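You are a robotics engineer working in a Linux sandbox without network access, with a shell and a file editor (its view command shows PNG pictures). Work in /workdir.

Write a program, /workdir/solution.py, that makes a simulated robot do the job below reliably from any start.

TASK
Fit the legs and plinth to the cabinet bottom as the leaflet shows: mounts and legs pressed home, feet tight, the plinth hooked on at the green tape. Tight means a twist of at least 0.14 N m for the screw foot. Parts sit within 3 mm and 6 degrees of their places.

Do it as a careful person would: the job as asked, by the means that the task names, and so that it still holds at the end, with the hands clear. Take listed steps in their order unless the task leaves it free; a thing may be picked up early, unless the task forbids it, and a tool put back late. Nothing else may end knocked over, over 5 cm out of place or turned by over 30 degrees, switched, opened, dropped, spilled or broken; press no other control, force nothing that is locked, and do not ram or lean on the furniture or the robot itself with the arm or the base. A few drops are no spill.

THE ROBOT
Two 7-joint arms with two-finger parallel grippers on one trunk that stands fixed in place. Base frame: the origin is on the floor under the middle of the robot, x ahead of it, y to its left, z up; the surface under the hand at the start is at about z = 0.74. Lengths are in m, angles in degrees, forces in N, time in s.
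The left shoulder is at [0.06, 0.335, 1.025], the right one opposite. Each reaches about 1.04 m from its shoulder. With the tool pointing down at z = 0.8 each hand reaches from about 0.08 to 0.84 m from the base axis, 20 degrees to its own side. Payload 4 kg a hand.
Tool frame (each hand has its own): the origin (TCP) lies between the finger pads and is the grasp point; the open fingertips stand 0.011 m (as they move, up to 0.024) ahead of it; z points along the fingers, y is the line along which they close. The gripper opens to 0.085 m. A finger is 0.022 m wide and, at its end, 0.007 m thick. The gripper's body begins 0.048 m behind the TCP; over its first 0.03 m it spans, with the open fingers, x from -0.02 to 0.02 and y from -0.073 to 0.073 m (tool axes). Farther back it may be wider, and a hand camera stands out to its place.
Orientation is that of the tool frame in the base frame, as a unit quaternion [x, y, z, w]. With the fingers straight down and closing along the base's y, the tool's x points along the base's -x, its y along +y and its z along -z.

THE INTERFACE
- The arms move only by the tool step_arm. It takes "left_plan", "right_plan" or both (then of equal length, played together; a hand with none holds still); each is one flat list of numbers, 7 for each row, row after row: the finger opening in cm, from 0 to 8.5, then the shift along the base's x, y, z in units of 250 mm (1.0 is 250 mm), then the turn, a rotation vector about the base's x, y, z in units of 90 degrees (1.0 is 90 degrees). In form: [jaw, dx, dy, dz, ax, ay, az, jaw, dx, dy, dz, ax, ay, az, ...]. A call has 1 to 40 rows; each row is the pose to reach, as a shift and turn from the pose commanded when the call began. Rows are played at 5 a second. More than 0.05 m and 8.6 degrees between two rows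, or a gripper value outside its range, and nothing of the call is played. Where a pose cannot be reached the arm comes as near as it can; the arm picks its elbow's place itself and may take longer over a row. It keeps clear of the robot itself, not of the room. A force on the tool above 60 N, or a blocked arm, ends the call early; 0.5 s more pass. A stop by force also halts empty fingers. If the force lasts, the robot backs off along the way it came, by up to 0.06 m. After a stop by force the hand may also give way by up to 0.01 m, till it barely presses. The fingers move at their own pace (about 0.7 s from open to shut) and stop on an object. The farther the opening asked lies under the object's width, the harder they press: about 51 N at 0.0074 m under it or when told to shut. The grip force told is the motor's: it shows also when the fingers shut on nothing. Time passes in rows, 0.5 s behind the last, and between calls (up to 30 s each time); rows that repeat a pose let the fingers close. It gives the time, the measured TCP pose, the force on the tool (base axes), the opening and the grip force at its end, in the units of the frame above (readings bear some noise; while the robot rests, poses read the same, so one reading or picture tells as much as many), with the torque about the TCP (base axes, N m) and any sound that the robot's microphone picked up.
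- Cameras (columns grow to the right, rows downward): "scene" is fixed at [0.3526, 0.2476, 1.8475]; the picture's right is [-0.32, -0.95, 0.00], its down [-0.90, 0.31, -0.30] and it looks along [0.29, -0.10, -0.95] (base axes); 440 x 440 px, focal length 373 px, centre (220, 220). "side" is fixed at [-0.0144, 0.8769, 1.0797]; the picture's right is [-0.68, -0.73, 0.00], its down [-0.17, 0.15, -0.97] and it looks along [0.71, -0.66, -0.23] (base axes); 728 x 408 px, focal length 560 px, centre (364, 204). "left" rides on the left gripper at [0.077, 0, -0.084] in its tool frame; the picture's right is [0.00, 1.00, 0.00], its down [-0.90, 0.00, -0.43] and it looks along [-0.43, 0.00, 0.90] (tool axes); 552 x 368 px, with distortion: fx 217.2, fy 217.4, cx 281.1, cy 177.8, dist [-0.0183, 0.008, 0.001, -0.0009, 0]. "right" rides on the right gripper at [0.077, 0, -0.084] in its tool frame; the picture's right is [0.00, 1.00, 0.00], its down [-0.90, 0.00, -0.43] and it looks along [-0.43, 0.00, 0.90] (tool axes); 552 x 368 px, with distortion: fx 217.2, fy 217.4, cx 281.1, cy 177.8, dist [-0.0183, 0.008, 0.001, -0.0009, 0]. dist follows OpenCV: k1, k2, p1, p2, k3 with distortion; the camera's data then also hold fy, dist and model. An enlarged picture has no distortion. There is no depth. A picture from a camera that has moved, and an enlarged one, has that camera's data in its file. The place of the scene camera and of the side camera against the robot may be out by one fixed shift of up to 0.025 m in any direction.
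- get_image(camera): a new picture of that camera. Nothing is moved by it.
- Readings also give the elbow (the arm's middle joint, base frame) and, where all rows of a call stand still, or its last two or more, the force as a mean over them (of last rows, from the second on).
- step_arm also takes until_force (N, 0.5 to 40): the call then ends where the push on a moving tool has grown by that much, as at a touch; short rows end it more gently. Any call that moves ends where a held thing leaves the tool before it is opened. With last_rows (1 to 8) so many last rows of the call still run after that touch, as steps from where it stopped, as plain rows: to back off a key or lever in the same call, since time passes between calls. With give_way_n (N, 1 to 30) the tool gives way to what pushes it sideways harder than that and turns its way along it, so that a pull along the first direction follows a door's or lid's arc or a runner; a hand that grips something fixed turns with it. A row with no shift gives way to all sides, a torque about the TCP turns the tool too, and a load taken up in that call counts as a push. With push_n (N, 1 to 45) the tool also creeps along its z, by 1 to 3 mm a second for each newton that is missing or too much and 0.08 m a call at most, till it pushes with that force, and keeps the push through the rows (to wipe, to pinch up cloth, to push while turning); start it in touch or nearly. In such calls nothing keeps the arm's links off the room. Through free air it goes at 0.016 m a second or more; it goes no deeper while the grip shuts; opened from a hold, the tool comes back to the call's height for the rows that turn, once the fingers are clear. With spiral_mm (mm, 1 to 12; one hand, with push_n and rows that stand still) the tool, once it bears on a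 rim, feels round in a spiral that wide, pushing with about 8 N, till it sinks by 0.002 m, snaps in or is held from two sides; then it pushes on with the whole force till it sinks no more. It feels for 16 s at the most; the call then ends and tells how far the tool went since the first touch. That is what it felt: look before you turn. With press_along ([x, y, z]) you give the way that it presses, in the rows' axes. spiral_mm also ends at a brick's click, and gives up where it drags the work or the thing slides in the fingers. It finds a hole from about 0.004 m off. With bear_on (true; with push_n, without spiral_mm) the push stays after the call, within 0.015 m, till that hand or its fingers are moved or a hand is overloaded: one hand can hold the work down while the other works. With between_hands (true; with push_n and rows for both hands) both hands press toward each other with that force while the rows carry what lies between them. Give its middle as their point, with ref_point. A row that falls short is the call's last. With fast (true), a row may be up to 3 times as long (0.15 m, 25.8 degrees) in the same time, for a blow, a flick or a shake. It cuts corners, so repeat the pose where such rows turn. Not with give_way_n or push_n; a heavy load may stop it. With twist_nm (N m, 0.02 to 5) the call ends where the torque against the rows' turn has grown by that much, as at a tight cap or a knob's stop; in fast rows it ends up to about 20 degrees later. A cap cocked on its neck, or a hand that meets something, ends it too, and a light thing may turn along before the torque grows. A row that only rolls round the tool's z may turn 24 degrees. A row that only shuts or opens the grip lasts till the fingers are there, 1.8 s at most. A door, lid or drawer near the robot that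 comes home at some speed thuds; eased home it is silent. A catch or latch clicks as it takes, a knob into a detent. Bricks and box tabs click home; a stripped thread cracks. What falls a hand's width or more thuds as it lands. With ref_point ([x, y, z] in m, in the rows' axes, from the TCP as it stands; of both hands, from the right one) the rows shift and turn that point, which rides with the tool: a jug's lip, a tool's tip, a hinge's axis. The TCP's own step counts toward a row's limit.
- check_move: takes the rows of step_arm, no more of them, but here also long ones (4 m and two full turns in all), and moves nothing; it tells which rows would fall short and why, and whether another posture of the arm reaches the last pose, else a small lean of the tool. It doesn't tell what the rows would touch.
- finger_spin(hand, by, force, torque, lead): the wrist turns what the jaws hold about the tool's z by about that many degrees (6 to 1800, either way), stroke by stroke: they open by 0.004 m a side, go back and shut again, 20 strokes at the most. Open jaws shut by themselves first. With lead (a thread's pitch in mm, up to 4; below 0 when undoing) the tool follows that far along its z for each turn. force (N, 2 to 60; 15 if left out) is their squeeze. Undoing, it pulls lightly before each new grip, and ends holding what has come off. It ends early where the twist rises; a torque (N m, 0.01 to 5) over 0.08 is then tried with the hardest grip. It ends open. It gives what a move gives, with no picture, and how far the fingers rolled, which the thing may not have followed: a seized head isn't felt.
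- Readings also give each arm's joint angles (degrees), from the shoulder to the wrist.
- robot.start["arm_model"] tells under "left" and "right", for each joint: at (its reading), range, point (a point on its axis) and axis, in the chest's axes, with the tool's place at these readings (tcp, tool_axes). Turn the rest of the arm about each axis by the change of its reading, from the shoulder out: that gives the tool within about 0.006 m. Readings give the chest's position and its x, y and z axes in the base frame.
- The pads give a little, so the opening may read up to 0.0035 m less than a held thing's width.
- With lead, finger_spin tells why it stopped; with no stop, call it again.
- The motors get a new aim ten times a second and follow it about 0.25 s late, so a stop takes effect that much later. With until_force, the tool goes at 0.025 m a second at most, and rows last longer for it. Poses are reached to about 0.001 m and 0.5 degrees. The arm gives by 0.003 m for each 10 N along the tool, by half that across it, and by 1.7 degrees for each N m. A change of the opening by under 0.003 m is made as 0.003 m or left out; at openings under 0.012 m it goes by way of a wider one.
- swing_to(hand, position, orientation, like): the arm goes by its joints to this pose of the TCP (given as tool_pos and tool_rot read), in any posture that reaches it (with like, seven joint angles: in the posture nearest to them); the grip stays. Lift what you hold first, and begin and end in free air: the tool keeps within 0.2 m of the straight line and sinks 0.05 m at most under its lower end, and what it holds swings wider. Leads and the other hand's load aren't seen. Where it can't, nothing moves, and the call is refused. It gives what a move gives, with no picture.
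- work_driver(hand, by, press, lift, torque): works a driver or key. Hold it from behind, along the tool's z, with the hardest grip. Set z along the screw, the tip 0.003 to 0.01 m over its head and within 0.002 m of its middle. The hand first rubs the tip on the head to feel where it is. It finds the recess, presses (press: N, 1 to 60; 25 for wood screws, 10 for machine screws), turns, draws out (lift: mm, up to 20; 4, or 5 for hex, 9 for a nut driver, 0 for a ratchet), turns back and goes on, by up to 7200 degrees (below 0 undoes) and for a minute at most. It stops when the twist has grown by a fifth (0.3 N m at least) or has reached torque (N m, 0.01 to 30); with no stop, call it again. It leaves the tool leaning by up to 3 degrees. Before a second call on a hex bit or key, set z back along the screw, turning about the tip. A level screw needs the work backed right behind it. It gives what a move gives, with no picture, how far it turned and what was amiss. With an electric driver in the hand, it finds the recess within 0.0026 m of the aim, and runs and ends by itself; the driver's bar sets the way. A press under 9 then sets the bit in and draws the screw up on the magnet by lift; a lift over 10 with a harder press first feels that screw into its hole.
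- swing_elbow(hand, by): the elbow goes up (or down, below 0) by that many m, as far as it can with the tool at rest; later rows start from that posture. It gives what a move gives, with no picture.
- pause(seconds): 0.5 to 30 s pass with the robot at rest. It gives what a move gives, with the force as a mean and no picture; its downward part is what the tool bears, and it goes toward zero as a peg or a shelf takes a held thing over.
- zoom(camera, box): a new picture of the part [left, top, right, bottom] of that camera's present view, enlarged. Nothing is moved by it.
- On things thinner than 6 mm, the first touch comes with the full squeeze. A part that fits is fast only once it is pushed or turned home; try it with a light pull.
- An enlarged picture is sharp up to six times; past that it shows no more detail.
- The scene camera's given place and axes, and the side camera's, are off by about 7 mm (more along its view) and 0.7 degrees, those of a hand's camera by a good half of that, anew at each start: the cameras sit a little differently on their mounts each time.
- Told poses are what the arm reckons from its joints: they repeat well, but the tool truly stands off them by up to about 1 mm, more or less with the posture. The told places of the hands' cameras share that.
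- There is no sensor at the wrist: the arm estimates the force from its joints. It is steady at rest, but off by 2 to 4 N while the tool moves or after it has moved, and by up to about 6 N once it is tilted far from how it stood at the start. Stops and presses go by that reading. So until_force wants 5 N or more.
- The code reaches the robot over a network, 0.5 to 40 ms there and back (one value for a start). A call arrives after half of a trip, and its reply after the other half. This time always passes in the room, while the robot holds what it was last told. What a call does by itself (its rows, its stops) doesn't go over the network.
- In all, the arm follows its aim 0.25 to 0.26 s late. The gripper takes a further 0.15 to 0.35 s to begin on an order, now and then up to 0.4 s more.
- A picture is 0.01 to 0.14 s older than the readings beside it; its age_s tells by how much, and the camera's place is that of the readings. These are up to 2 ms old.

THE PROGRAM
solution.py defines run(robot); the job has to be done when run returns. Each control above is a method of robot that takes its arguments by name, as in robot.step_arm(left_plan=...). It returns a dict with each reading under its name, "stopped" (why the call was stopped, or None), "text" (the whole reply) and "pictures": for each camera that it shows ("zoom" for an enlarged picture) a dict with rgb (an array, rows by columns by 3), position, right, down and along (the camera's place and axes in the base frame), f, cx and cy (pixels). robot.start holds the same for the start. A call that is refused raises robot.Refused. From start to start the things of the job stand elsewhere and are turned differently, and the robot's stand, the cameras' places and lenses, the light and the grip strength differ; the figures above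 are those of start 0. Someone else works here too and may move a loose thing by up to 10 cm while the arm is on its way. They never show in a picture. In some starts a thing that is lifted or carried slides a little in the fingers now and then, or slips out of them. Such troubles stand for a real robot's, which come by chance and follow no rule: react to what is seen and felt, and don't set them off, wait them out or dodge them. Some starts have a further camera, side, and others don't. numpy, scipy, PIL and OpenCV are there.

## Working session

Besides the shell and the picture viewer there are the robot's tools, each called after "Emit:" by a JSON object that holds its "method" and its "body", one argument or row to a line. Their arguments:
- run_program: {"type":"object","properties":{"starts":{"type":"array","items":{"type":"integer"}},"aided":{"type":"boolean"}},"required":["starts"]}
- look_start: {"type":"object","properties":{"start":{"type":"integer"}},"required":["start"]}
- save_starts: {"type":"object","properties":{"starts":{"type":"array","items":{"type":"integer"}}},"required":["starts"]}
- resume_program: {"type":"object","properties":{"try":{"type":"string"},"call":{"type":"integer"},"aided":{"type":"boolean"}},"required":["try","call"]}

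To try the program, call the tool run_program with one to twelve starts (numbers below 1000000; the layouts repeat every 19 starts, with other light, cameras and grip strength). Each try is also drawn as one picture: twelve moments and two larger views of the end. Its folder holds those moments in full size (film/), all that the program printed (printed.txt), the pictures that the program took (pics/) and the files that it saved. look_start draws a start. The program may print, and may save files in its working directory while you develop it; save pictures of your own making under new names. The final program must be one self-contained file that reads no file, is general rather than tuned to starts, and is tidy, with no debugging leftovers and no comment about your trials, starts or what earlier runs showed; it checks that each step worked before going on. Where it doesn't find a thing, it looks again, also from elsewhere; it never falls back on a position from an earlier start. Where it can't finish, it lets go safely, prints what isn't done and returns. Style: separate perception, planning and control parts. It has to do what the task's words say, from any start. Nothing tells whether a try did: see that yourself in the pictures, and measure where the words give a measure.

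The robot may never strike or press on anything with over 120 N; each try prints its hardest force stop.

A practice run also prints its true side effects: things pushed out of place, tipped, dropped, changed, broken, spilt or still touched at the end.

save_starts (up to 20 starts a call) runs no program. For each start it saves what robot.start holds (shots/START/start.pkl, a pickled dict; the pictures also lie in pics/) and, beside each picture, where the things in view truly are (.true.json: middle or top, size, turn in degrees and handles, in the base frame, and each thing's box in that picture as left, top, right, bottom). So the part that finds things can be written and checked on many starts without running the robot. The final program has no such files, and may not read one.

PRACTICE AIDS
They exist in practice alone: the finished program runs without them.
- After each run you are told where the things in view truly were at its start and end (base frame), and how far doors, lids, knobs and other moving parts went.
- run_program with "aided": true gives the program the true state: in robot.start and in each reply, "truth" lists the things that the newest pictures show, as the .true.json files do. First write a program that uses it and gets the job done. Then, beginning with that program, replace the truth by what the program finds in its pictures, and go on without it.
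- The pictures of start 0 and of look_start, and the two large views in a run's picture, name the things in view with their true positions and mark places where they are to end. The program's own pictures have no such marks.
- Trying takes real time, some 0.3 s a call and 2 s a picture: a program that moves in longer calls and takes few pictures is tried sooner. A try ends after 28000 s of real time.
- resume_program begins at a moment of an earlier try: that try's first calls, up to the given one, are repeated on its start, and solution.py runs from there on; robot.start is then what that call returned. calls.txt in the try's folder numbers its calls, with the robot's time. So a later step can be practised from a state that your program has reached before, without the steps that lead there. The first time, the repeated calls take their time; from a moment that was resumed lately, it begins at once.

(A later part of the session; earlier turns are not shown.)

```bash
cd /workdir && cat src/00_head.py src/10_geometry.py src/15_parts.py
```

```text
"""Fit mounts, legs, clips, feet and the plinth to the cabinet bottom, in the leaflet's order.

Layout of this file:
    geometry     poses (4 x 4 matrices, base frame) and the shapes of parts and gripper
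    perception   pictures -> camera calibration, panel, poses of loose and held parts
    planning     reach, clearance, choice of grasps, regrasps and paths
    control      one hand's moves, presses and turns
    job          the leaflet's steps, each checked before the next

Lengths are in metres, forces in newtons, angles in degrees unless a name says otherwise.
"""
import functools
import itertools
from dataclasses import dataclass

import cv2
import numpy as np
from scipy.ndimage import gaussian_filter1d
from scipy.optimize import least_squares
from scipy.spatial.transform import Rotation


class Trouble(Exception):
    """A step did not work out; the job may look again and retry it."""
# ======================================================================================
# Geometry
# ======================================================================================

X, Y, UP = np.eye(3)


def unit(v):
    v = np.asarray(v, float)
    return v / np.maximum(np.linalg.norm(v, axis=-1, keepdims=True), 1e-12)


def turn(axis, degrees):
    """Rotation matrix about an axis; an array of angles gives a stack of them."""
    return Rotation.from_rotvec(np.radians(degrees)[..., None] * unit(axis)).as_matrix()


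def frame(position=(0, 0, 0), rotation=np.eye(3)):
    position, rotation = np.asarray(position, float), np.asarray(rotation, float)
    pose = np.zeros(np.broadcast_shapes(position.shape[:-1], rotation.shape[:-2]) + (4, 4))
    pose[..., :3, :3], pose[..., :3, 3], pose[..., 3, 3] = rotation, position, 1
    return pose


def inverse(pose):
    back = np.swapaxes(pose[..., :3, :3], -1, -2)
    return frame(-(back @ pose[..., :3, 3:])[..., 0], back)


def apply(pose, points):
    """Points (n x 3) carried by a pose, or by each pose of a stack."""
    points = np.asarray(points, float)
    if points.ndim == 1:
        return pose[..., :3, :3] @ points + pose[..., :3, 3]
    return points @ np.swapaxes(pose[..., :3, :3], -1, -2) + pose[..., None, :3, 3]


def shifted(pose, shift):
    return frame(pose[..., :3, 3] + shift, pose[..., :3, :3])


def turned(pose, rotation, centre):
    """The pose turned about a point of the base frame."""
    return frame(centre - rotation @ centre, rotation) @ pose


def nudge(vector):
    """Pose from a shift and a rotation vector in radians."""
    return frame(vector[:3], Rotation.from_rotvec(vector[3:]).as_matrix())


def rotation_vector(rotation):
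    return Rotation.from_matrix(rotation).as_rotvec(degrees=True)


def angle_between(a, b):
    return np.degrees(np.arccos(np.clip(np.sum(unit(a) * unit(b), axis=-1), -1, 1)))


def alignment(a, b):
    """The least rotation that takes direction a to direction b."""
    return Rotation.align_vectors([b], [a])[0].as_matrix()


def heading(direction):
    return np.degrees(np.arctan2(direction[..., 1], direction[..., 0]))


def wrapped(degrees):
    return (degrees + 180) % 360 - 180


def blend(start, end, fractions):
    """Poses on the straight way from one pose to another."""
    fractions = np.asarray(fractions, float)[:, None]
    spin = rotation_vector(end[:3, :3] @ start[:3, :3].T)
    rotations = Rotation.from_rotvec(fractions * spin, degrees=True).as_matrix() @ start[:3, :3]
    return frame(start[:3, 3] + fractions * (end[:3, 3] - start[:3, 3]), rotations)


def circle(radius, z, count=48):
    angles = np.linspace(0, 2 * np.pi, count, endpoint=False)
    return np.column_stack([radius * np.cos(angles), radius * np.sin(angles), np.full(count, z)])


def hull_of(points):
    """Indices of the corners of the convex hull of plane points, anticlockwise."""
    return cv2.convexHull(points.astype(np.float32), returnPoints=False)[:, 0]
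class Cylinder:
    """An upright cylinder on the z axis, with its rims bevelled."""

    def __init__(self, radius, bottom, top, bevel=0.0):
        self.radius, self.bottom, self.top = radius, bottom, top
        self.vertices = np.vstack([circle(radius - bevel, bottom), circle(radius, bottom + bevel),
                                   circle(radius, top - bevel), circle(radius - bevel, top)])
        levels = np.linspace(bottom, top, int((top - bottom) / 0.015) + 2)
        self.skin = np.vstack([circle(radius, z, 12) for z in levels])

    def distance(self, points):
        side = np.hypot(points[..., 0], points[..., 1]) - self.radius
        end = np.maximum(self.bottom - points[..., 2], points[..., 2] - self.top)
        return np.hypot(np.maximum(side, 0), np.maximum(end, 0)) + np.minimum(np.maximum(side, end), 0)


class Box:
    """A box along the axes, from one corner to the opposite one."""

    def __init__(self, low, high, spacing=0.02):
        self.low, self.high = np.minimum(low, high), np.maximum(low, high)
        self.vertices = np.array(list(itertools.product(*zip(self.low, self.high))))
        ticks = [np.linspace(a, b, int((b - a) / spacing) + 2) for a, b in zip(self.low, self.high)]
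        grid = np.array(list(itertools.product(*ticks)))
        self.skin = grid[self.distance(grid) > -1e-9]

    def distance(self, points):
        beyond = np.maximum(self.low - points, points - self.high)
        return np.linalg.norm(np.maximum(beyond, 0), axis=-1) + np.minimum(beyond.max(axis=-1), 0)


class Block:
    """An upright block over a convex outline of (x, y) corners."""

    def __init__(self, corners, bottom, top):
        self.corners, self.top = corners[hull_of(corners)], top
        self.normals = unit((np.roll(self.corners, -1, axis=0) - self.corners)[:, ::-1] * [1, -1])
        self.vertices = np.array([[x, y, z] for x, y in self.corners for z in (bottom, top)])

    def distance(self, points):
        side = (points[..., :2] @ self.normals.T - np.sum(self.corners * self.normals, axis=1)).max(axis=-1)
        return np.maximum(side, points[..., 2] - self.top)


@dataclass(frozen=True)
class Hold:
    """Where a part can be pinched: on a line parallel to its z axis, between two heights."""
    width: float
    heights: tuple
    stations: tuple
    spins: tuple = (0,)
    centre: float = 0.0


class Kind:
    """A kind of part. Its own z axis points up once it is fitted.

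    rests are the rotations in which it can lie, those in which it is laid out first;
    symmetries are the rotations about its middle that leave it as it is.
    """

    def __init__(self, name, count, solids, holds, rests, laid_out, symmetries, pieces=None):
        self.name, self.count, self.solids, self.holds = name, count, solids, holds
        self.rests, self.laid_out = rests, rests[:laid_out]
        self.pieces = pieces or [solid.vertices for solid in solids]
        self.vertices = np.vstack([solid.vertices for solid in solids])
        self.skin = np.vstack([solid.skin for solid in solids])
        self.middle = UP * (self.vertices[:, 2].min() + self.vertices[:, 2].max()) / 2
        self.symmetries = turned(np.eye(4), symmetries, self.middle)
        self.round = len(symmetries) > 2

    def distance(self, points):
        return np.min([solid.distance(points) for solid in self.solids], axis=0)

    def resting(self, rotation, spot):
        """The pose in which it lies so turned with its middle over a spot on a level surface."""
        middle, lowest = rotation @ self.middle, (self.vertices @ rotation[2]).min()
        return frame(spot - [middle[0], middle[1], lowest], rotation)


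@dataclass(eq=False)
class Part:
    kind: Kind
    pose: np.ndarray
    support: float = 1.0
    way_known: bool = False

    @property
    def middle(self):
        return apply(self.pose, self.kind.middle)


def tilts(*degrees):
    return [turn(Y, angle) for angle in degrees]


SPINS = turn(UP, np.arange(0, 360, 15))
MOUNT = Kind("mount", 4, [Cylinder(0.0075, -0.012, 0.001, 0.0015), Cylinder(0.029, 0, 0.005, 0.001),
                          Cylinder(0.0205, 0.004, 0.0275, 0.0007)],
             [Hold(0.041, (0.005, 0.0275), (0.012, 0.018))], tilts(0, 28, 110, 180), 2, SPINS)
LEG = Kind("leg", 4, [Cylinder(0.016, 0, 0.12, 0.0011)],
           [Hold(0.032, (0, 0.12), (0.06, 0.08, 0.095))], tilts(90, 0), 2, SPINS)
FOOT = Kind("foot", 4, [Cylinder(0.0205, 0, 0.022, 0.0007), Cylinder(0.0282, 0.021, 0.0327, 0.0007)],
            [Hold(0.0564, (0.021, 0.033), (0.027,))], tilts(0, 70, 90, 180), 1, SPINS)
CLIP = Kind("clip", 2, [Cylinder(0.0204, 0, 0.0137), Box([0.018, -0.008, 0], [0.028, 0.008, 0.0137]),
                        Box([0.0265, -0.0139, 0], [0.04, 0.0139, 0.0137])],
            [Hold(0.0408, (0, 0.014), (0.005, 0.009), (-15, 0, 15)), Hold(0.0604, (0, 0.014), (0.005, 0.009), (90,), 0.0098)],
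            [np.eye(3), turn(Y, 9.6) @ turn(X, 90)], 1, turn(X, np.array([0, 180])))
BOARD = Box([-0.13, -0.008, 0], [0.13, 0.008, 0.125])
HOOKS = [Box([x - 0.008, 0.008, 0.025], [x + 0.008, 0.018, 0.058]) for x in (-0.085, 0.085)]
PLINTH = Kind("plinth", 1, [BOARD, *HOOKS], [Hold(0.016, (0, 0.125), (0.105,), (0, 180))], [np.eye(3)], 1,
              np.eye(3)[None], pieces=[BOARD.vertices[BOARD.vertices[:, 2] > 0]])
KINDS = (MOUNT, LEG, CLIP, FOOT, PLINTH)

TABLE_HEIGHT = 0.74
WORK_AREA = Box([0.3, -0.62, -0.018], [1.15, 0.98, -0.018], spacing=1)
PANEL = Box([-0.132, -0.22, -0.018], [0.132, 0.22, 0])
TABLE = Box([-2, -2, -0.1], [2, 2, -0.018], spacing=4)
PANEL_TOP = PANEL.vertices[PANEL.vertices[:, 2] == 0]
HOLES = np.array([[-0.085, -0.155, 0], [0.085, -0.155, 0], [-0.085, 0.155, 0], [0.085, 0.155, 0]])
HOLE_RADIUS = 0.0077
RACK = Box([-0.162, -0.026, -0.016], [0.162, 0.026, 0])
RACK_PITCH = 0.086
PLINTH_STAND = Box([-0.1, -0.032, -0.006], [0.1, 0.032, 0.012])
SLOT = np.array([0.03325, 0, 0.0137])
TONGUE_OFFSET = 0.0165
THREAD_LENGTH, THREAD_PITCH, THREAD_TURNS = 0.0195, 0.003, 3

# Where each kind sits over its hole, and how far above that it first meets what takes it.
SEATS = {MOUNT: frame(), LEG: frame(0.005 * UP), CLIP: frame(0.028 * UP, turn(UP, -90)), FOOT: frame(0.105 * UP),
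         PLINTH: frame([-HOLES[0][0], -SLOT[0] - TONGUE_OFFSET, 0])}
ENTRY = {MOUNT: 0.012, LEG: 0.023, CLIP: 0.097, FOOT: 0.02, PLINTH: 0.017}


def fingertip(opening):
    """How far the fingertips stand ahead of the TCP at this opening."""
    return np.sqrt(0.0572 ** 2 - (opening / 2 - 0.006) ** 2) - 0.0329


def prism(section, half_width):
    """Corners of a (y, z) section drawn out along x."""
    return np.array([[x, y, z] for x in (-half_width, half_width) for y, z in section])


def pad_pieces(opening):
    """The two finger pads with their rounded tips, in the tool frame."""
    tip, arc = fingertip(opening), np.linspace(0, np.pi / 2, 6)
    edge = [(0.006 + 0.0049 * np.cos(a), tip - 0.0049 * (1 - np.sin(a))) for a in arc] + [(0.0109, tip - 0.0375)]
    pad = np.array([[side * x, opening / 2 + y, z] for x, z in edge for side in (-1, 1) for y in (0.0001, 0.0066)])
    return [pad, pad * [1, -1, 1]]


def linkage_pieces(opening):
    """What carries the pads: their backs, the links and the palm, in the tool frame."""
    y, z = opening / 2, fingertip(opening)
    crank_y, crank_z = 0.062 + 0.11 * opening, -0.058 - 0.3 * opening
    back = prism([(y + 0.006, z - 0.006), (y + 0.014, z - 0.009), (y + 0.014, z - 0.04), (y + 0.006, z - 0.04)], 0.008)
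    knuckle = prism([(y, z - 0.037), (y + 0.014, z - 0.036), (y + 0.032, z - 0.045), (y + 0.032, z - 0.056),
                     (y, z - 0.05)], 0.015)
    links = prism([(y - 0.001, z - 0.048), (y + 0.032, z - 0.054), (crank_y, crank_z), (crank_y, crank_z - 0.014),
                   (0.04, -0.1), (0.006, -0.088)], 0.02)
    palm = prism([(-0.02, -0.048), (0.02, -0.048), (0.04, -0.085), (0.04, -0.1), (-0.04, -0.1), (-0.04, -0.085)], 0.02)
    return [piece * [1, side, 1] for piece in (back, knuckle, links) for side in (-1, 1)] + [palm]


def hand_spheres(opening):
    """Spheres (x, y, z, radius in the tool frame) that fill the gripper, its camera and the wrist."""
    y, z = opening / 2, fingertip(opening)
    half = [[x, y + 0.004, z - back, 0.005] for x in (-0.006, 0.006) for back in (0.005, 0.018, 0.031)]
    half += [[0, y + 0.008, z - back, 0.007] for back in (0.013, 0.03)]
    half += [[x, across, depth, 0.006] for x in (-0.014, 0.014) for across, depth in ((0.012, -0.054), (y + 0.005, z - 0.054))]
    half += [[0, y + 0.017, z - 0.051, 0.016], [0, 0.044 + 0.11 * opening, -0.066 - 0.3 * opening, 0.021],
             [0, 0.015, -0.07, 0.022], [0.055, 0.025, -0.158, 0.03]]
    middle = [[-0.042, 0, -0.097, 0.021], [0.082, 0, -0.098, 0.023], [0.055, 0, -0.115, 0.018], [0, 0, -0.1, 0.041]]
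    middle += [[0, 0, depth, 0.048] for depth in (-0.14, -0.19, -0.25, -0.31)]
    return np.vstack([half, np.array(half) * [1, -1, 1, 1], middle])
```

```bash
cd /workdir && cat src/20_camera.py src/25_outline.py
```

```text
# ======================================================================================
# Perception
# ======================================================================================

CAMERA_IN_TOOL = frame([0.0771, 0, -0.0843], turn(Y, -25.5) @ turn(UP, 90))


def camera_pose(picture):
    axes = np.column_stack([picture["right"], picture["down"], picture["along"]])
    return frame(picture["position"], Rotation.from_matrix(axes).as_matrix())


class View:
    """One undistorted picture together with the pose of the camera that took it."""

    def __init__(self, picture, correction=np.eye(4), balance=(1, 1, 1)):
        self.colours = cv2.GaussianBlur(np.asarray(picture["rgb"], np.float32), (0, 0), 0.7) * np.float32(balance)
        self.height, self.width = self.colours.shape[:2]
        self.hidden = np.zeros((self.height, self.width), np.uint8)
        self.told = camera_pose(picture)
        self.pose = self.told @ correction
        self.focal = float(picture["f"])
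        self.centre = np.array([picture["cx"], picture["cy"]]) - 0.5

    @property
    def eye(self):
        return self.pose[:3, 3]

    def project(self, points):
        local = (np.asarray(points) - self.eye) @ self.pose[:3, :3]
        return self.centre + self.focal * local[..., :2] / np.maximum(local[..., 2:], 1e-3)

    def on_level(self, pixels, z):
        """Where the rays through the pixels meet the level plane at height z."""
        flat = (np.asarray(pixels, float) - self.centre) / self.focal
        rays = np.concatenate([flat, np.ones_like(flat[..., :1])], axis=-1) @ self.pose[:3, :3].T
        return self.eye + rays * (z - self.eye[2]) / np.minimum(rays[..., 2:], -1e-3)

    def pixels_per_metre(self, point):
        return self.focal / max((point - self.eye) @ self.pose[:3, 2], 1e-3)

    def contains(self, pixels, border=0):
        return np.all((pixels >= border) & (pixels <= np.array([self.width, self.height]) - 1 - border), axis=-1)

    def cover(self, pieces, pose):
        """Mask of the pixels that convex pieces at a pose cover."""
        mask = np.zeros_like(self.hidden)
        for vertices in pieces:
            pixels = np.clip(self.project(apply(pose, vertices)), -4000, 4000)
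            cv2.fillConvexPoly(mask, np.round(pixels[hull_of(pixels)] * 8).astype(np.int32), 1, shift=3)
        return mask

    def hide(self, pieces, pose, border=0.0015):
        """Rule out the pixels that these pieces cover, with a border (metres) round them."""
        size = 2 * int(min(border * self.pixels_per_metre(pose[:3, 3]), 15) + 3) + 1
        self.hidden |= cv2.dilate(self.cover(pieces, pose), cv2.getStructuringElement(cv2.MORPH_ELLIPSE, (size, size)))

    def shows(self, pixels):
        return self.contains(pixels, 4) & (self.sample(self.hidden, pixels) == 0)

    def sample(self, image, pixels):
        flat = pixels.reshape(-1, pixels.shape[-2], 2).astype(np.float32)
        values = cv2.remap(image, flat[..., 0], flat[..., 1], cv2.INTER_LINEAR, borderMode=cv2.BORDER_REPLICATE)
        return values.reshape(pixels.shape[:-1] + image.shape[2:])


def hole_pixels(view, z):
    """Middles of the dark round spots of a hole's size that lie in a white surface at height z."""
    blue = np.ascontiguousarray(view.colours[..., 2])
    nearest = view.focal / max(view.eye[2] - z, 0.05)
    window = np.ones((int(2 * HOLE_RADIUS * nearest * 1.6) | 1,) * 2, np.uint8)
    ground = cv2.morphologyEx(blue, cv2.MORPH_CLOSE, window)
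    count, labels, stats, _ = cv2.connectedComponentsWithStats((blue < 0.68 * ground).astype(np.uint8))
    found = []
    for label in np.nonzero(stats[:, 4] >= 10)[0]:
        left, top, wide, high, area = stats[label]
        if label == 0 or area < 0.55 * wide * high or max(wide, high) > len(window):
            continue
        middle = view.on_level([left + (wide - 1) / 2, top + (high - 1) / 2], z)
        rim = view.project(middle + circle(HOLE_RADIUS, 0))
        ring = view.project(middle + circle(2 * HOLE_RADIUS, 0))
        if not (view.contains(ring).all() and 0.6 < area / cv2.contourArea(rim.astype(np.float32)) < 1.5):
            continue
        around = view.sample(view.colours, ring)
        white = np.median(around, axis=0)
        if white[2] < 0.68 * white[0] or white[2] < 90 or around[:, 2].min() < 0.75 * white[2]:
            continue
        rows, columns = np.nonzero(cv2.dilate((labels == label).astype(np.uint8), np.ones((5, 5), np.uint8)))
        weights = np.clip((0.85 - blue[rows, columns] / white[2]) / 0.3, 0, 1)
        found.append(np.average(np.column_stack([columns, rows]), axis=0, weights=weights))
    return np.array(found).reshape(-1, 2)


def white_balance(views, panel):
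    """Gains for red, green and blue that make the panel white."""
    spots = apply(panel, [[x, y, 0] for x in np.linspace(-0.11, 0.11, 9) for y in np.linspace(-0.2, 0.2, 15)])
    colours = np.vstack([view.sample(view.colours, view.project(spots))[view.shows(view.project(spots))] for view in views])
    colours = colours[colours.min(axis=1) > 120]
    unclipped = colours[colours.max(axis=1) < 250]
    white = np.median(unclipped if len(unclipped) > 5 else colours, axis=0) if len(colours) else np.ones(3)
    return white.mean() / white


def match_holes(view, panel, reach):
    """(hole number, pixel) for the holes seen within reach of where the panel's pose puts them."""
    pixels = hole_pixels(view, panel[2, 3])
    if not len(pixels):
        return []
    misses = np.linalg.norm(apply(panel, HOLES)[:, None] - view.on_level(pixels, panel[2, 3]), axis=2)
    return [(hole, pixels[row.argmin()]) for hole, row in enumerate(misses) if row.min() < reach]


def calibrate(views, panel, camera_spread, panel_spread, landmarks=()):
    """Correct a camera's pose on its mount, and the panel's pose, so that all seen holes agree.

    The spreads are how far each may be off: (shift, turn in degrees). Landmarks are pairs of
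    points: where one should lie in the told camera's frame, and where the camera sees it.
    """
    sightings = [(view, hole, pixel) for view in views for hole, pixel in match_holes(view, panel, 0.06)]
    if len(sightings) < 3:
        raise Trouble("the panel's holes are not seen")
    spread = np.array([camera_spread[0]] * 3 + [np.radians(camera_spread[1])] * 3
                      + [panel_spread[0]] * 3 + [np.radians(panel_spread[1])])

    def poses(x):
        return nudge(x[:6]), panel @ nudge([*x[6:9], 0, 0, x[9]])

    def misses(scaled):
        correction, moved = poses(scaled * spread)
        errors = []
        for view, hole, pixel in sightings:
            local = apply(inverse(view.told @ correction) @ moved, HOLES[hole])
            errors.append(local[:2] - local[2] * (pixel - view.centre) / view.focal)
        near = [apply(correction, seen) - due for due, seen in landmarks]
        return np.concatenate([np.ravel(errors) / 0.0005, np.ravel(near) / 0.0001, scaled])

    solution = least_squares(misses, np.zeros(10), loss="soft_l1", f_scale=2.0)
    return poses(solution.x * spread)
def ramp(value, low, high):
    return np.clip((value - low) / (high - low), 0, 1)


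def warmth(colour):
    return np.log((colour[..., 0] + 6) / (colour[..., 2] + 6))


def greyness(colour):
    """How much a colour is that of the dark grey parts, from 0 to 1."""
    green = np.log((colour[..., 1] + 6) / (colour[..., ::2].mean(axis=-1) + 6))
    return (ramp(warmth(colour), 0.42, 0.2) * ramp(warmth(colour), -0.55, -0.38)
            * ramp(colour.mean(axis=-1), 175, 145) * ramp(green, 0.22, 0.12))


def blueness(colour):
    return ramp(warmth(colour), -0.25, -0.5)


def grey_edge(inside, outside):
    whiter = ramp(outside.mean(axis=-1), 95, 130) * ramp(outside.mean(axis=-1) / (inside.mean(axis=-1) + 6), 1.3, 1.7)
    return greyness(inside) * np.maximum(ramp(warmth(outside) - warmth(inside), 0.12, 0.35), whiter)


def blue_edge(inside, outside):
    return ramp(warmth(inside), -0.1, -0.35) * ramp(warmth(outside) - warmth(inside), 0.15, 0.45) * (1 - blueness(outside))


def bright_edge(inside, outside):
    return ramp(inside[..., 2], 100, 150) * ramp(inside[..., 2] / (outside[..., 2] + 6), 1.1, 1.35)


def outline(view, pieces, pose, count=140):
    """Points on the silhouette of convex pieces (own frame), with outward normals in the picture."""
    hulls = []
    for vertices in pieces:
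        pixels = view.project(apply(pose, vertices))
        order = hull_of(pixels)
        step = np.roll(pixels[order], -1, axis=0) - pixels[order]
        hulls.append((vertices[order], pixels[order], step, unit(step[:, ::-1] * [1, -1])))
    spacing = sum(np.linalg.norm(hull[2], axis=1).sum() for hull in hulls) / count
    points, normals = [], []
    for index, (corners, _, step, normal) in enumerate(hulls):
        lengths = np.concatenate([[0], np.cumsum(np.linalg.norm(step, axis=1))])
        stations = np.interp(np.arange(spacing / 2, lengths[-1], spacing), lengths, np.arange(len(lengths)))
        side = np.minimum(stations.astype(int), len(step) - 1)
        own = corners[side] + (stations - side)[:, None] * (np.roll(corners, -1, axis=0) - corners)[side]
        pixels, free = view.project(apply(pose, own)), np.ones(len(own), bool)
        for other, (_, starts, _, outward) in enumerate(hulls):
            if other != index:
                free &= (pixels @ outward.T - np.sum(starts * outward, axis=1)).max(axis=1) > 1.0
        points.append(own[free])
        normals.append(normal[side][free])
    return np.vstack(points), np.vstack(normals)


def find_edges(view, pixels, normals, reach, edge_test):
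    """For each pixel, how far along its normal the best edge lies, and how clear that edge is."""
    offsets = np.arange(-reach - 5, reach + 6)
    profile = view.sample(view.colours, pixels[:, None] + offsets[:, None] * normals[:, None])
    inside = (profile[:, :-10] + profile[:, 1:-9] + profile[:, 2:-8]) / 3
    outside = (profile[:, 10:] + profile[:, 9:-1] + profile[:, 8:-2]) / 3
    change = np.linalg.norm(profile[:, 7:-3] - profile[:, 3:-7], axis=2)
    clarity = edge_test(inside, outside) * ramp(change, 3, 18)
    best = np.argmax(clarity * np.sqrt(change) * (1 - 0.5 * (offsets[5:-5] / reach) ** 2), axis=1)
    rows = np.arange(len(pixels))
    window = profile[rows[:, None], best[:, None] + np.arange(1, 10)]
    slope = np.einsum("nkc,nc->nk", np.diff(window, axis=1), unit(outside[rows, best] - inside[rows, best]))
    weight = np.maximum(slope - 0.25 * slope.max(axis=1, keepdims=True), 0) + 1e-9
    return offsets[5:-5][best] + weight @ np.arange(-3.5, 4) / weight.sum(axis=1), clarity[rows, best]


@dataclass
class Fit:
    pose: np.ndarray
    support: float
    seen: float


def fit_outline(views, pieces, edge_test, pose, spread, reach, axes=np.eye(3)):
    """Move a shape until its silhouette lies on the edges in the pictures.

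    spread tells how far the pose may be off: three shifts and three turns (degrees) in the
    given axes, about the shape's middle. Edges are first sought within reach (metres).
    support is the share of the unhidden outline that lies on an edge, seen the unhidden share.
    """
    spread = np.concatenate([spread[:3], np.radians(spread[3:])]) + 1e-6
    basis = np.kron(np.eye(2), axes)
    stiffness = basis @ np.diag(1 / spread ** 2) @ basis.T
    middle = np.vstack(pieces).mean(axis=0)
    travelled, support, seen = np.zeros(6), 0.0, 0.0
    for share in (1, 1, 0.6, 0.6, 0.35, 0.35, 0.2, 0.1, 0.05):
        normal_matrix, pull = stiffness.copy(), -stiffness @ travelled
        centre, tally = apply(pose, middle), np.zeros(3)
        for view in views:
            own, normals = outline(view, pieces, pose)
            points, scale = apply(pose, own), view.pixels_per_metre(centre)
            pixels = view.project(points)
            usable = view.shows(pixels)
            tally += [0, usable.sum(), len(usable)]
            if usable.sum() < 5:
                continue
            points, pixels, normals = points[usable], pixels[usable], normals[usable]
            span = int(np.clip(share * reach * scale, 3, 70))
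            offsets, clarity = find_edges(view, pixels, normals, span, edge_test)
            gradient = np.column_stack([np.sum((view.project(points + 1e-5 * axis) - pixels) * normals, axis=1) / 1e-5
                                        for axis in np.eye(3)])
            jacobian = np.hstack([gradient, np.cross(points - centre, gradient)])
            weights = clarity / (1 + (offsets / (0.35 * span)) ** 2) ** (1 if share > 0.5 else 2) / (1 + 0.05 * span) ** 2
            normal_matrix += jacobian.T @ (jacobian * weights[:, None])
            pull += jacobian.T @ (weights * offsets)
            tally[0] += np.sum((clarity > 0.25) & (abs(offsets) < max(1.5, 0.0006 * scale)))
        step = np.linalg.solve(normal_matrix, pull)
        travelled += step
        pose = shifted(turned(pose, nudge(step)[:3, :3], centre), step[:3])
        support, seen = tally[0] / max(tally[1], 1), tally[1] / max(tally[2], 1)
    return Fit(pose, support, seen)


def fingertip_landmarks(view, opening):
    """The two fingertips as landmarks for calibrate; the picture must show them against the panel."""
    tool = view.told @ inverse(CAMERA_IN_TOOL)
    pose = tool
    for reach, border in ((0.012, 0.0), (0.002, 0.0005)):
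        view.hidden[:] = 0
        view.hide(linkage_pieces(opening), pose, border)
        fit = fit_outline([view], pad_pieces(opening), grey_edge, pose, [0.006] * 3 + [0.3] * 3, reach)
        pose = fit.pose
    if fit.support < 0.7:
        return []
    tips = np.array([[0, side * opening / 2, fingertip(opening) - 0.005] for side in (-1, 1)])
    return list(zip(apply(inverse(CAMERA_IN_TOOL), tips), apply(inverse(view.pose) @ pose, tips)))
```

```bash
cd /workdir && cat src/30_finding.py src/35_bench.py
```

```text
COLOUR = {MOUNT: greyness, LEG: greyness, FOOT: greyness, CLIP: blueness}
EDGE = {MOUNT: grey_edge, LEG: grey_edge, FOOT: grey_edge, CLIP: blue_edge, PLINTH: bright_edge}


def stitch(pictures, scale):
    """One large picture from a whole view (the first) and enlarged parts of it, with their exposure evened out."""
    whole = pictures[0]
    height, width = np.shape(whole["rgb"])[:2]
    large = dict(whole, f=whole["f"] * scale, cx=whole["cx"] * scale, cy=whole["cy"] * scale)
    canvas = None
    for picture in pictures:
        ratio = large["f"] / picture["f"]
        shift = [large[key] - 0.5 - ratio * (picture[key] - 0.5) for key in ("cx", "cy")]
        source = np.dstack([picture["rgb"], np.ones(np.shape(picture["rgb"])[:2])]).astype(np.float32)
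        layer = cv2.warpAffine(source, np.column_stack([ratio * np.eye(2), shift]), (width * scale, height * scale))
        inside = layer[..., 3] > 0.3
        colours = layer[inside][:, :3] / layer[inside][:, 3:]
        if canvas is None:
            canvas = layer[..., :3].copy()
        canvas[inside] = colours * canvas[inside].mean(axis=0, dtype=float) / colours.mean(axis=0, dtype=float)
    return dict(large, rgb=canvas)


def disc(radius):
    return cv2.getStructuringElement(cv2.MORPH_ELLIPSE, (2 * int(radius) + 1,) * 2)


def patches(mask, opening, least_area):
    """Outlines of the patches of a mask that are wider than twice the opening and large enough (pixels)."""
    mask = cv2.morphologyEx(mask.astype(np.uint8), cv2.MORPH_OPEN, disc(opening))
    contours = cv2.findContours(mask, cv2.RETR_EXTERNAL, cv2.CHAIN_APPROX_SIMPLE)[0]
    return [contour[:, 0] for contour in contours if cv2.contourArea(contour) > least_area]


def rectangle(view, patch, z):
    """(pose with x along its longer side, length, width) of the least rectangle round a patch at height z."""
    corners = cv2.boxPoints(cv2.minAreaRect(view.on_level(patch, z)[:, :2].astype(np.float32)))
    across, along = sorted([corners[1] - corners[0], corners[2] - corners[1]], key=np.linalg.norm)
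    return frame([*corners.mean(axis=0), z], turn(UP, heading(along))), np.linalg.norm(along), np.linalg.norm(across)


def tape_share(view, panel):
    """How much of the strip between the two front holes of a panel at this pose is green."""
    strip = [[x, HOLES[0][1] + y, 0] for x in np.linspace(-0.045, 0.045, 19) for y in np.linspace(-0.02, 0.02, 9)]
    red, green, blue = view.sample(view.colours, view.project(apply(panel, strip))).T
    return np.mean((green > 1.25 * red) & (green > 1.1 * blue))


def find_panel(view, z):
    """Pose of the panel's top at height z, with the green tape on its -y side; None if it is not seen."""
    whiteness = cv2.blur(view.colours.min(axis=2), (3, 3))
    scale = view.focal / (view.eye[2] - z)
    for share in (0.8, 0.7, 0.88, 0.6):
        for patch in patches(whiteness > share * np.percentile(whiteness, 98.5), 0.012 * scale, 0.04 * scale ** 2):
            pose, length, width = rectangle(view, patch, z)
            pose = max((pose @ frame(rotation=turn(UP, angle)) for angle in (90, -90)), key=lambda p: tape_share(view, p))
            if np.allclose([width, length], 2 * PANEL.high[:2], rtol=0.1) and tape_share(view, pose) > 0.08:
                return fit_outline([view], [PANEL_TOP], bright_edge, pose, [0.01, 0.01, 0, 0, 0, 3], 0.012).pose
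    return None


def panel_white(view, panel):
    return np.median(view.sample(view.colours, view.project(apply(panel, circle(0.1, 0)))))


def table_mask(view, panel):
    """The pixels of the table top that the arms can reach: the hull of the wood there."""
    scale = view.pixels_per_metre(panel[:3, 3])
    colours = cv2.blur(view.colours, (5, 5))
    wood = (warmth(colours) > 0.45) & (colours[..., 0] > 1.12 * colours[..., 1]) & (colours[..., 0] > 80)
    wood = wood & view.cover([WORK_AREA.vertices], frame(UP * panel[2, 3]))
    pixels = np.vstack(patches(wood, 0.012 * scale, 0.002 * scale ** 2)
                       + [view.project(apply(panel, PANEL_TOP)).astype(np.int32)])
    return cv2.fillConvexPoly(np.zeros_like(view.hidden), pixels[hull_of(pixels)], 1)


def ground_under(point, panel):
    """Height of the panel or the table under a point."""
    on_panel = np.all(abs(apply(inverse(panel), point)[:2]) < PANEL.high[:2])
    return panel[2, 3] + (0 if on_panel else PANEL.low[2])


def headings(kind, rest):
    """The turns about the upright in which a part lying in this way looks different."""
    if kind.round and abs(rest[2, 2]) > 0.99:
        return [0]
    return {LEG: range(0, 180, 12), CLIP: range(0, 360, 15)}.get(kind, range(0, 360, 30))


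def guesses(view, likeness, seed, kind, rest, panel):
    """(score, pose) of the part lying in one way over the seed pixel, for each heading, best first."""
    spot = view.on_level(seed, panel[2, 3])
    spot[2] = ground_under(spot, panel)
    scale = view.pixels_per_metre(spot)
    steps = np.linspace(-1, 1, 25) * scale * (0.048 if kind is LEG else 0.03)
    offsets = np.stack(np.meshgrid(steps, steps), axis=-1).reshape(-1, 1, 2)
    found = []
    for yaw in headings(kind, rest):
        pose = kind.resting(turn(UP, yaw) @ rest, spot)
        centre = apply(pose, np.vstack(kind.pieces).mean(axis=0))
        pose = shifted(pose, view.on_level(seed, centre[2]) - centre)
        points, normals = outline(view, kind.pieces, pose, 60)
        pixels, gap = view.project(apply(pose, points)) + offsets, 0.0025 * scale * normals
        inside, outside = view.sample(likeness, pixels - gap), view.sample(likeness, pixels + gap)
        shown = view.shows(pixels)
        scores = (shown * inside * (1 - 0.7 * outside) + 0.4 * ~shown).mean(axis=1)
        scores *= np.mean(np.sum((pixels - seed) * normals, axis=2) > 0, axis=1) > 0.75
        moved = view.on_level(seed + offsets[scores.argmax(), 0], centre[2]) - view.on_level(seed, centre[2])
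        found.append((scores.max(), shifted(pose, moved)))
    return sorted(found, key=lambda guess: -guess[0])


def fit_resting(views, kind, pose, reach):
    """Fit a part that lies on a level surface: it may be shifted and turned about the upright."""
    return fit_outline(views, kind.pieces, EDGE[kind], pose, [0.01, 0.01, 0.002 if kind is MOUNT else 0.0005, 0, 0, 10], reach)


def looks_plain(view, centre):
    """Whether the brightness is even round a point, as on a foot's disc and not on a mount's rim and hollow."""
    pixels = view.project(centre + np.vstack([circle(radius, 0) for radius in np.linspace(0.004, 0.018, 6)]))
    shown = view.shows(pixels)
    if shown.sum() < 30:
        return True
    values, basis = view.sample(view.colours, pixels).mean(axis=1)[shown], np.column_stack([pixels, shown])[shown]
    rest = values - basis @ np.linalg.lstsq(basis, values, rcond=None)[0]
    return np.mean(abs(rest)) < 0.032 * np.median(values)


def identify(view, likeness, seed, choices, panel):
    """The part that best explains the picture at the seed pixel, or None. choices: (kind, rest) pairs."""
    tries = [(score, kind, pose) for kind, rest in choices
             for score, pose in guesses(view, likeness, seed, kind, rest, panel)[:2]]
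    top = max(score for score, _, _ in tries)
    best, best_score = None, 0.6
    for score, kind, pose in tries:
        if score < max(0.4, 0.75 * top):
            continue
        fit = fit_resting([view], kind, pose, 0.006)
        score = fit.support * min(1, fit.seen / (0.75 if kind is LEG else 0.45)) * (1.05 if fit.pose[2, 2] > 0.99 else 1)
        if kind in (MOUNT, FOOT) and fit.pose[2, 2] > 0.8:
            score *= 1 if looks_plain(view, apply(fit.pose, kind.middle + 0.008 * UP)) == (kind is FOOT) else 0.65
        if score > best_score:
            best, best_score = Part(kind, fit.pose, score + 0.2 * fit.seen), score
    return best


def find_parts(view, area, choices, panel):
    """All parts of one colour in an area of the picture; each is then hidden in the view."""
    likeness = COLOUR[choices[0][0]](view.colours).astype(np.float32)
    scale = view.pixels_per_metre(panel[:3, 3])
    mask = cv2.morphologyEx((likeness > 0.5).astype(np.uint8), cv2.MORPH_CLOSE, disc(0.002 * scale)) & area
    if choices[0][0] is CLIP:
        mask = cv2.morphologyEx(mask, cv2.MORPH_CLOSE, disc(0.018 * scale))
    depth = cv2.distanceTransform(mask & (view.hidden == 0), cv2.DIST_L2, 3) / scale
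    depth[depth > 0.045] = 0
    found = []
    for _ in range(40):
        row, column = np.unravel_index(depth.argmax(), depth.shape)
        if depth[row, column] < (0.009 if choices[0][0].round else 0.005):
            break
        part = identify(view, likeness, np.array([column, row], float), choices, panel)
        cv2.circle(depth, (int(column), int(row)), int(max(0.025, 1.5 * depth[row, column]) * scale), 0, -1)
        if part:
            found.append(part)
            view.hide([solid.vertices for solid in part.kind.solids], part.pose, 0)
            depth[view.hidden > 0] = 0
    return found


def find_rack(view, mounts):
    """Pose of the top of the rack, from its row of mounts and empty holes; None if there is none."""
    places = np.array([mount.pose[:3, 3] for mount in mounts]).reshape(-1, 3)
    yaws, best, best_score = np.arange(0, 360, 1.0), None, 0.5
    for place, first in itertools.product(places, (0, 1)):
        holes = place + (np.arange(4) - first)[:, None] * RACK_PITCH * turn(UP, yaws)[:, None, :, 0]
        hole, wood = (view.sample(view.colours, view.project(holes[:, :, None] + circle(radius, 0, 12)))[..., 0]
                      for radius in (0.003, 0.015))
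        nearest = np.linalg.norm((holes[:, :, None] - places)[..., :2], axis=-1).min(axis=-1)
        scores = np.minimum(hole.mean(axis=-1) / (np.percentile(wood, 25, axis=-1) + 1), nearest / 0.015)
        scores = np.where(scores.max(axis=1) < 0.75, scores.mean(axis=1), 1)
        if scores.min() < best_score:
            best_score = scores.min()
            best = frame(holes[scores.argmin()].mean(axis=0), turn(UP, yaws[scores.argmin()]))
    return best


def find_plinth(view, area, panel):
    """The plinth in its stand, from its bright top edge; its hooks face the panel. None if not seen."""
    scale, white = view.pixels_per_metre(panel[:3, 3]), panel_white(view, panel)
    bottom = panel[2, 3] + PANEL.low[2] - PLINTH_STAND.low[2]
    bright = (view.colours[..., 0] > 0.85 * white) & (view.colours[..., 2] > 0.68 * white) & (view.hidden == 0)
    best = None
    for patch in patches(bright & (cv2.dilate(area, disc(0.08 * scale)) > 0), 0.003 * scale, 0.002 * scale ** 2):
        top, length, _ = rectangle(view, patch, bottom + BOARD.high[2])
        if 0.2 < length < 0.33:
            fit = fit_resting([view], PLINTH, shifted(top, -BOARD.high[2] * UP), 0.02)
            if fit.support > (best.support if best else 0.6):
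                facing = (panel[:3, 3] - fit.pose[:3, 3]) @ fit.pose[:3, 1] > 0
                best = Part(PLINTH, fit.pose @ frame(rotation=turn(UP, 0 if facing else 180)), fit.support)
    return best


def find_signs(view, area, panel, least_width):
    """Blocks over the pale things on the table, such as the leaflet; each is then hidden in the view."""
    scale, table = view.pixels_per_metre(panel[:3, 3]), panel[2, 3] + PANEL.low[2]
    pale = (abs(warmth(view.colours)) < 0.33) & (view.colours.mean(axis=2) > 0.45 * panel_white(view, panel))
    pale = cv2.morphologyEx((pale & (view.hidden == 0)).astype(np.uint8), cv2.MORPH_CLOSE, disc(0.003 * scale))
    pale &= area & (1 - cv2.dilate(view.cover([PANEL.vertices], panel), disc(0.006 * scale)))
    signs = []
    for patch in patches(pale, 0.003 * scale, 0.0012 * scale ** 2):
        corners = view.on_level(patch, table)[:, :2].astype(np.float32)
        width = min(cv2.minAreaRect(corners)[1])
        if width > least_width and cv2.contourArea(corners) > 0.7 * cv2.contourArea(corners[hull_of(corners)]):
            signs.append(Block(cv2.approxPolyDP(corners[hull_of(corners)], 0.004, True)[:, 0], table, table + 0.03 + 1.2 * width))
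            cv2.fillConvexPoly(view.hidden, patch[hull_of(patch)], 1)
    return signs


def seam_clarity(view, pose):
    """How far a dark ring stands out of the noise where the thread of a leg at this pose would end."""
    radius, length = LEG.solids[0].radius, LEG.solids[0].top
    depths = np.arange(0.005, 0.034, 0.0001)
    rim = turn(UP, heading(apply(inverse(pose), view.eye)) + np.linspace(-65, 65, 60)) @ (radius * X)
    pixels = view.project(apply(pose, rim[:, None] + (length - depths)[:, None] * UP))
    usable = view.shows(pixels).all(axis=1)
    if usable.sum() < 20:
        return 0.0
    values = np.log(view.sample(view.colours, pixels[usable]).mean(axis=2) + 5).mean(axis=0)
    dips = gaussian_filter1d(values, 10) - gaussian_filter1d(values, 1.5)
    near = abs(depths - THREAD_LENGTH) < 0.002
    return dips[near].max() / (dips[~near][10:-10].std() + 3e-4)


def refind(view, part, panel):
    """The part as it lies at or close by its known place, turned as little as may be; None if it is not there."""
    kind = part.kind
    if kind is PLINTH:
        fit = fit_resting([view], kind, part.pose, 0.008)
        return Part(kind, fit.pose, fit.support) if fit.support > 0.6 and fit.seen > 0.4 else None
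    rests = [rest for rest in kind.rests if abs(angle_between(rest[:, 2], UP) - angle_between(part.pose[:3, 2], UP)) < 35]
    likeness = COLOUR[kind](view.colours).astype(np.float32)
    found = identify(view, likeness, view.project(part.middle), [(kind, rest) for rest in rests or kind.rests], panel)
    if found and kind.round:
        axis = found.pose[:3, 2] * (np.sign(found.pose[:3, 2] @ part.pose[:3, 2]) if kind is LEG else 1)
        rotation = alignment(part.pose[:3, 2], axis) @ part.pose[:3, :3]
        found.pose = frame(found.middle - rotation @ kind.middle, rotation)
    return found


def find_held(view, kind, grasp):
    """A held part's pose in the tool frame, starting from where it is believed to be; None if it is not seen."""
    tool = view.told @ inverse(CAMERA_IN_TOOL)
    spread = [0.004, 0.0005, 0.004, 0.7, 6, 0.7 if kind is not CLIP else 3]
    best = None
    for pitch, reach in ((0, 0.004), (0, 0.015), (-15, 0.015), (15, 0.015), (-35, 0.015), (35, 0.015)):
        start = tool @ turned(grasp, turn(Y, pitch), 0.01 * UP)
        fit = fit_outline([view], kind.pieces, EDGE[kind], start, spread, reach, tool[:3, :3])
        if fit.seen > 0.1 and fit.support > (best.support + 0.1 if best else 0.55):
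            best = fit
        if best and best.support > 0.8:
            break
    return inverse(tool) @ best.pose if best else None
class Bench:
    """What is known of the table: the panel, the parts fitted to it, the loose parts and the fixtures."""

    def __init__(self, panel):
        self.panel = panel
        self.fitted = {}
        self.loose = []
        self.signs = []
        self.rack = None

    def seat(self, kind, hole):
        return self.panel @ frame(HOLES[hole]) @ SEATS[kind]

    def record(self, kind, hole, pose=None):
        """Note a part as being on the panel: on its seat, or at the pose where it was measured."""
        self.fitted[kind, hole] = inverse(self.panel) @ (self.seat(kind, hole) if pose is None else pose)

    def part_at(self, kind, hole):
        return Part(kind, self.panel @ self.fitted[kind, hole])

    def parts(self):
        return self.loose + [self.part_at(*place) for place in self.fitted]

    def surfaces(self):
        return [(TABLE, self.panel), (PANEL, self.panel)]

    def things(self, without=None):
        """(solid, pose) of all that stands on the table or the panel, save one loose part."""
        parts = [part for part in self.parts() if part is not without]
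        solids = [(solid, part.pose) for part in parts for solid in part.kind.solids]
        solids += [(PLINTH_STAND, part.pose) for part in parts if part.kind is PLINTH and part in self.loose]
        return solids + [(sign, np.eye(4)) for sign in self.signs] + ([] if self.rack is None else [(RACK, self.rack)])

    def missing(self, kind):
        return kind.count - sum(part.kind is kind for part in self.parts())

    def hide_parts(self, view, nearer_than=None):
        """Rule out the known parts in a view, or only those that may stand in front of a point."""
        for part in self.parts():
            if nearer_than is None or np.linalg.norm(part.middle - nearer_than) > 0.02 and (
                    np.linalg.norm(part.middle - view.eye) < np.linalg.norm(nearer_than - view.eye) - 0.02):
                if np.all((apply(part.pose, part.kind.vertices) - view.eye) @ view.pose[:3, 2] > 0.01):
                    view.hide([solid.vertices for solid in part.kind.solids], part.pose, 0.002)

    def survey(self, view):
        """Find the panel and everything loose afresh in a view of the whole table."""
        panel = find_panel(view, self.panel[2, 3])
        if panel is None:
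            raise Trouble("the panel is not seen")
        self.panel, self.loose = panel, []
        area = table_mask(view, panel)
        self.hide_parts(view)
        self.signs = find_signs(view, area, panel, 0.1)
        plinth = find_plinth(view, area, panel) if self.missing(PLINTH) else None
        if plinth:
            self.loose.append(plinth)
            view.hide([BOARD.vertices], plinth.pose, 0)
        view.hidden |= 1 - cv2.erode(area, disc(2))
        self.gather(view, area)
        rack = find_rack(view, [part for part in self.loose if part.kind is MOUNT])
        self.rack = self.rack if rack is None else rack
        self.signs += find_signs(view, area, panel, 0)

    def gather(self, view, area):
        """Add the missing small parts that a view shows, trying first the ways in which parts are laid out."""
        for family, ways in itertools.product(((CLIP,), (MOUNT, LEG, FOOT)), ("laid_out", "rests")):
            choices = [(kind, rest) for kind in family if self.missing(kind) for rest in getattr(kind, ways)]
            hidden = view.hidden.copy()
            found = find_parts(view, area, choices, self.panel) if choices else []
            view.hidden = hidden
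            for part in sorted(found, key=lambda part: -part.support):
                if self.missing(part.kind):
                    self.loose.append(part)
                    view.hide([solid.vertices for solid in part.kind.solids], part.pose, 0)
```

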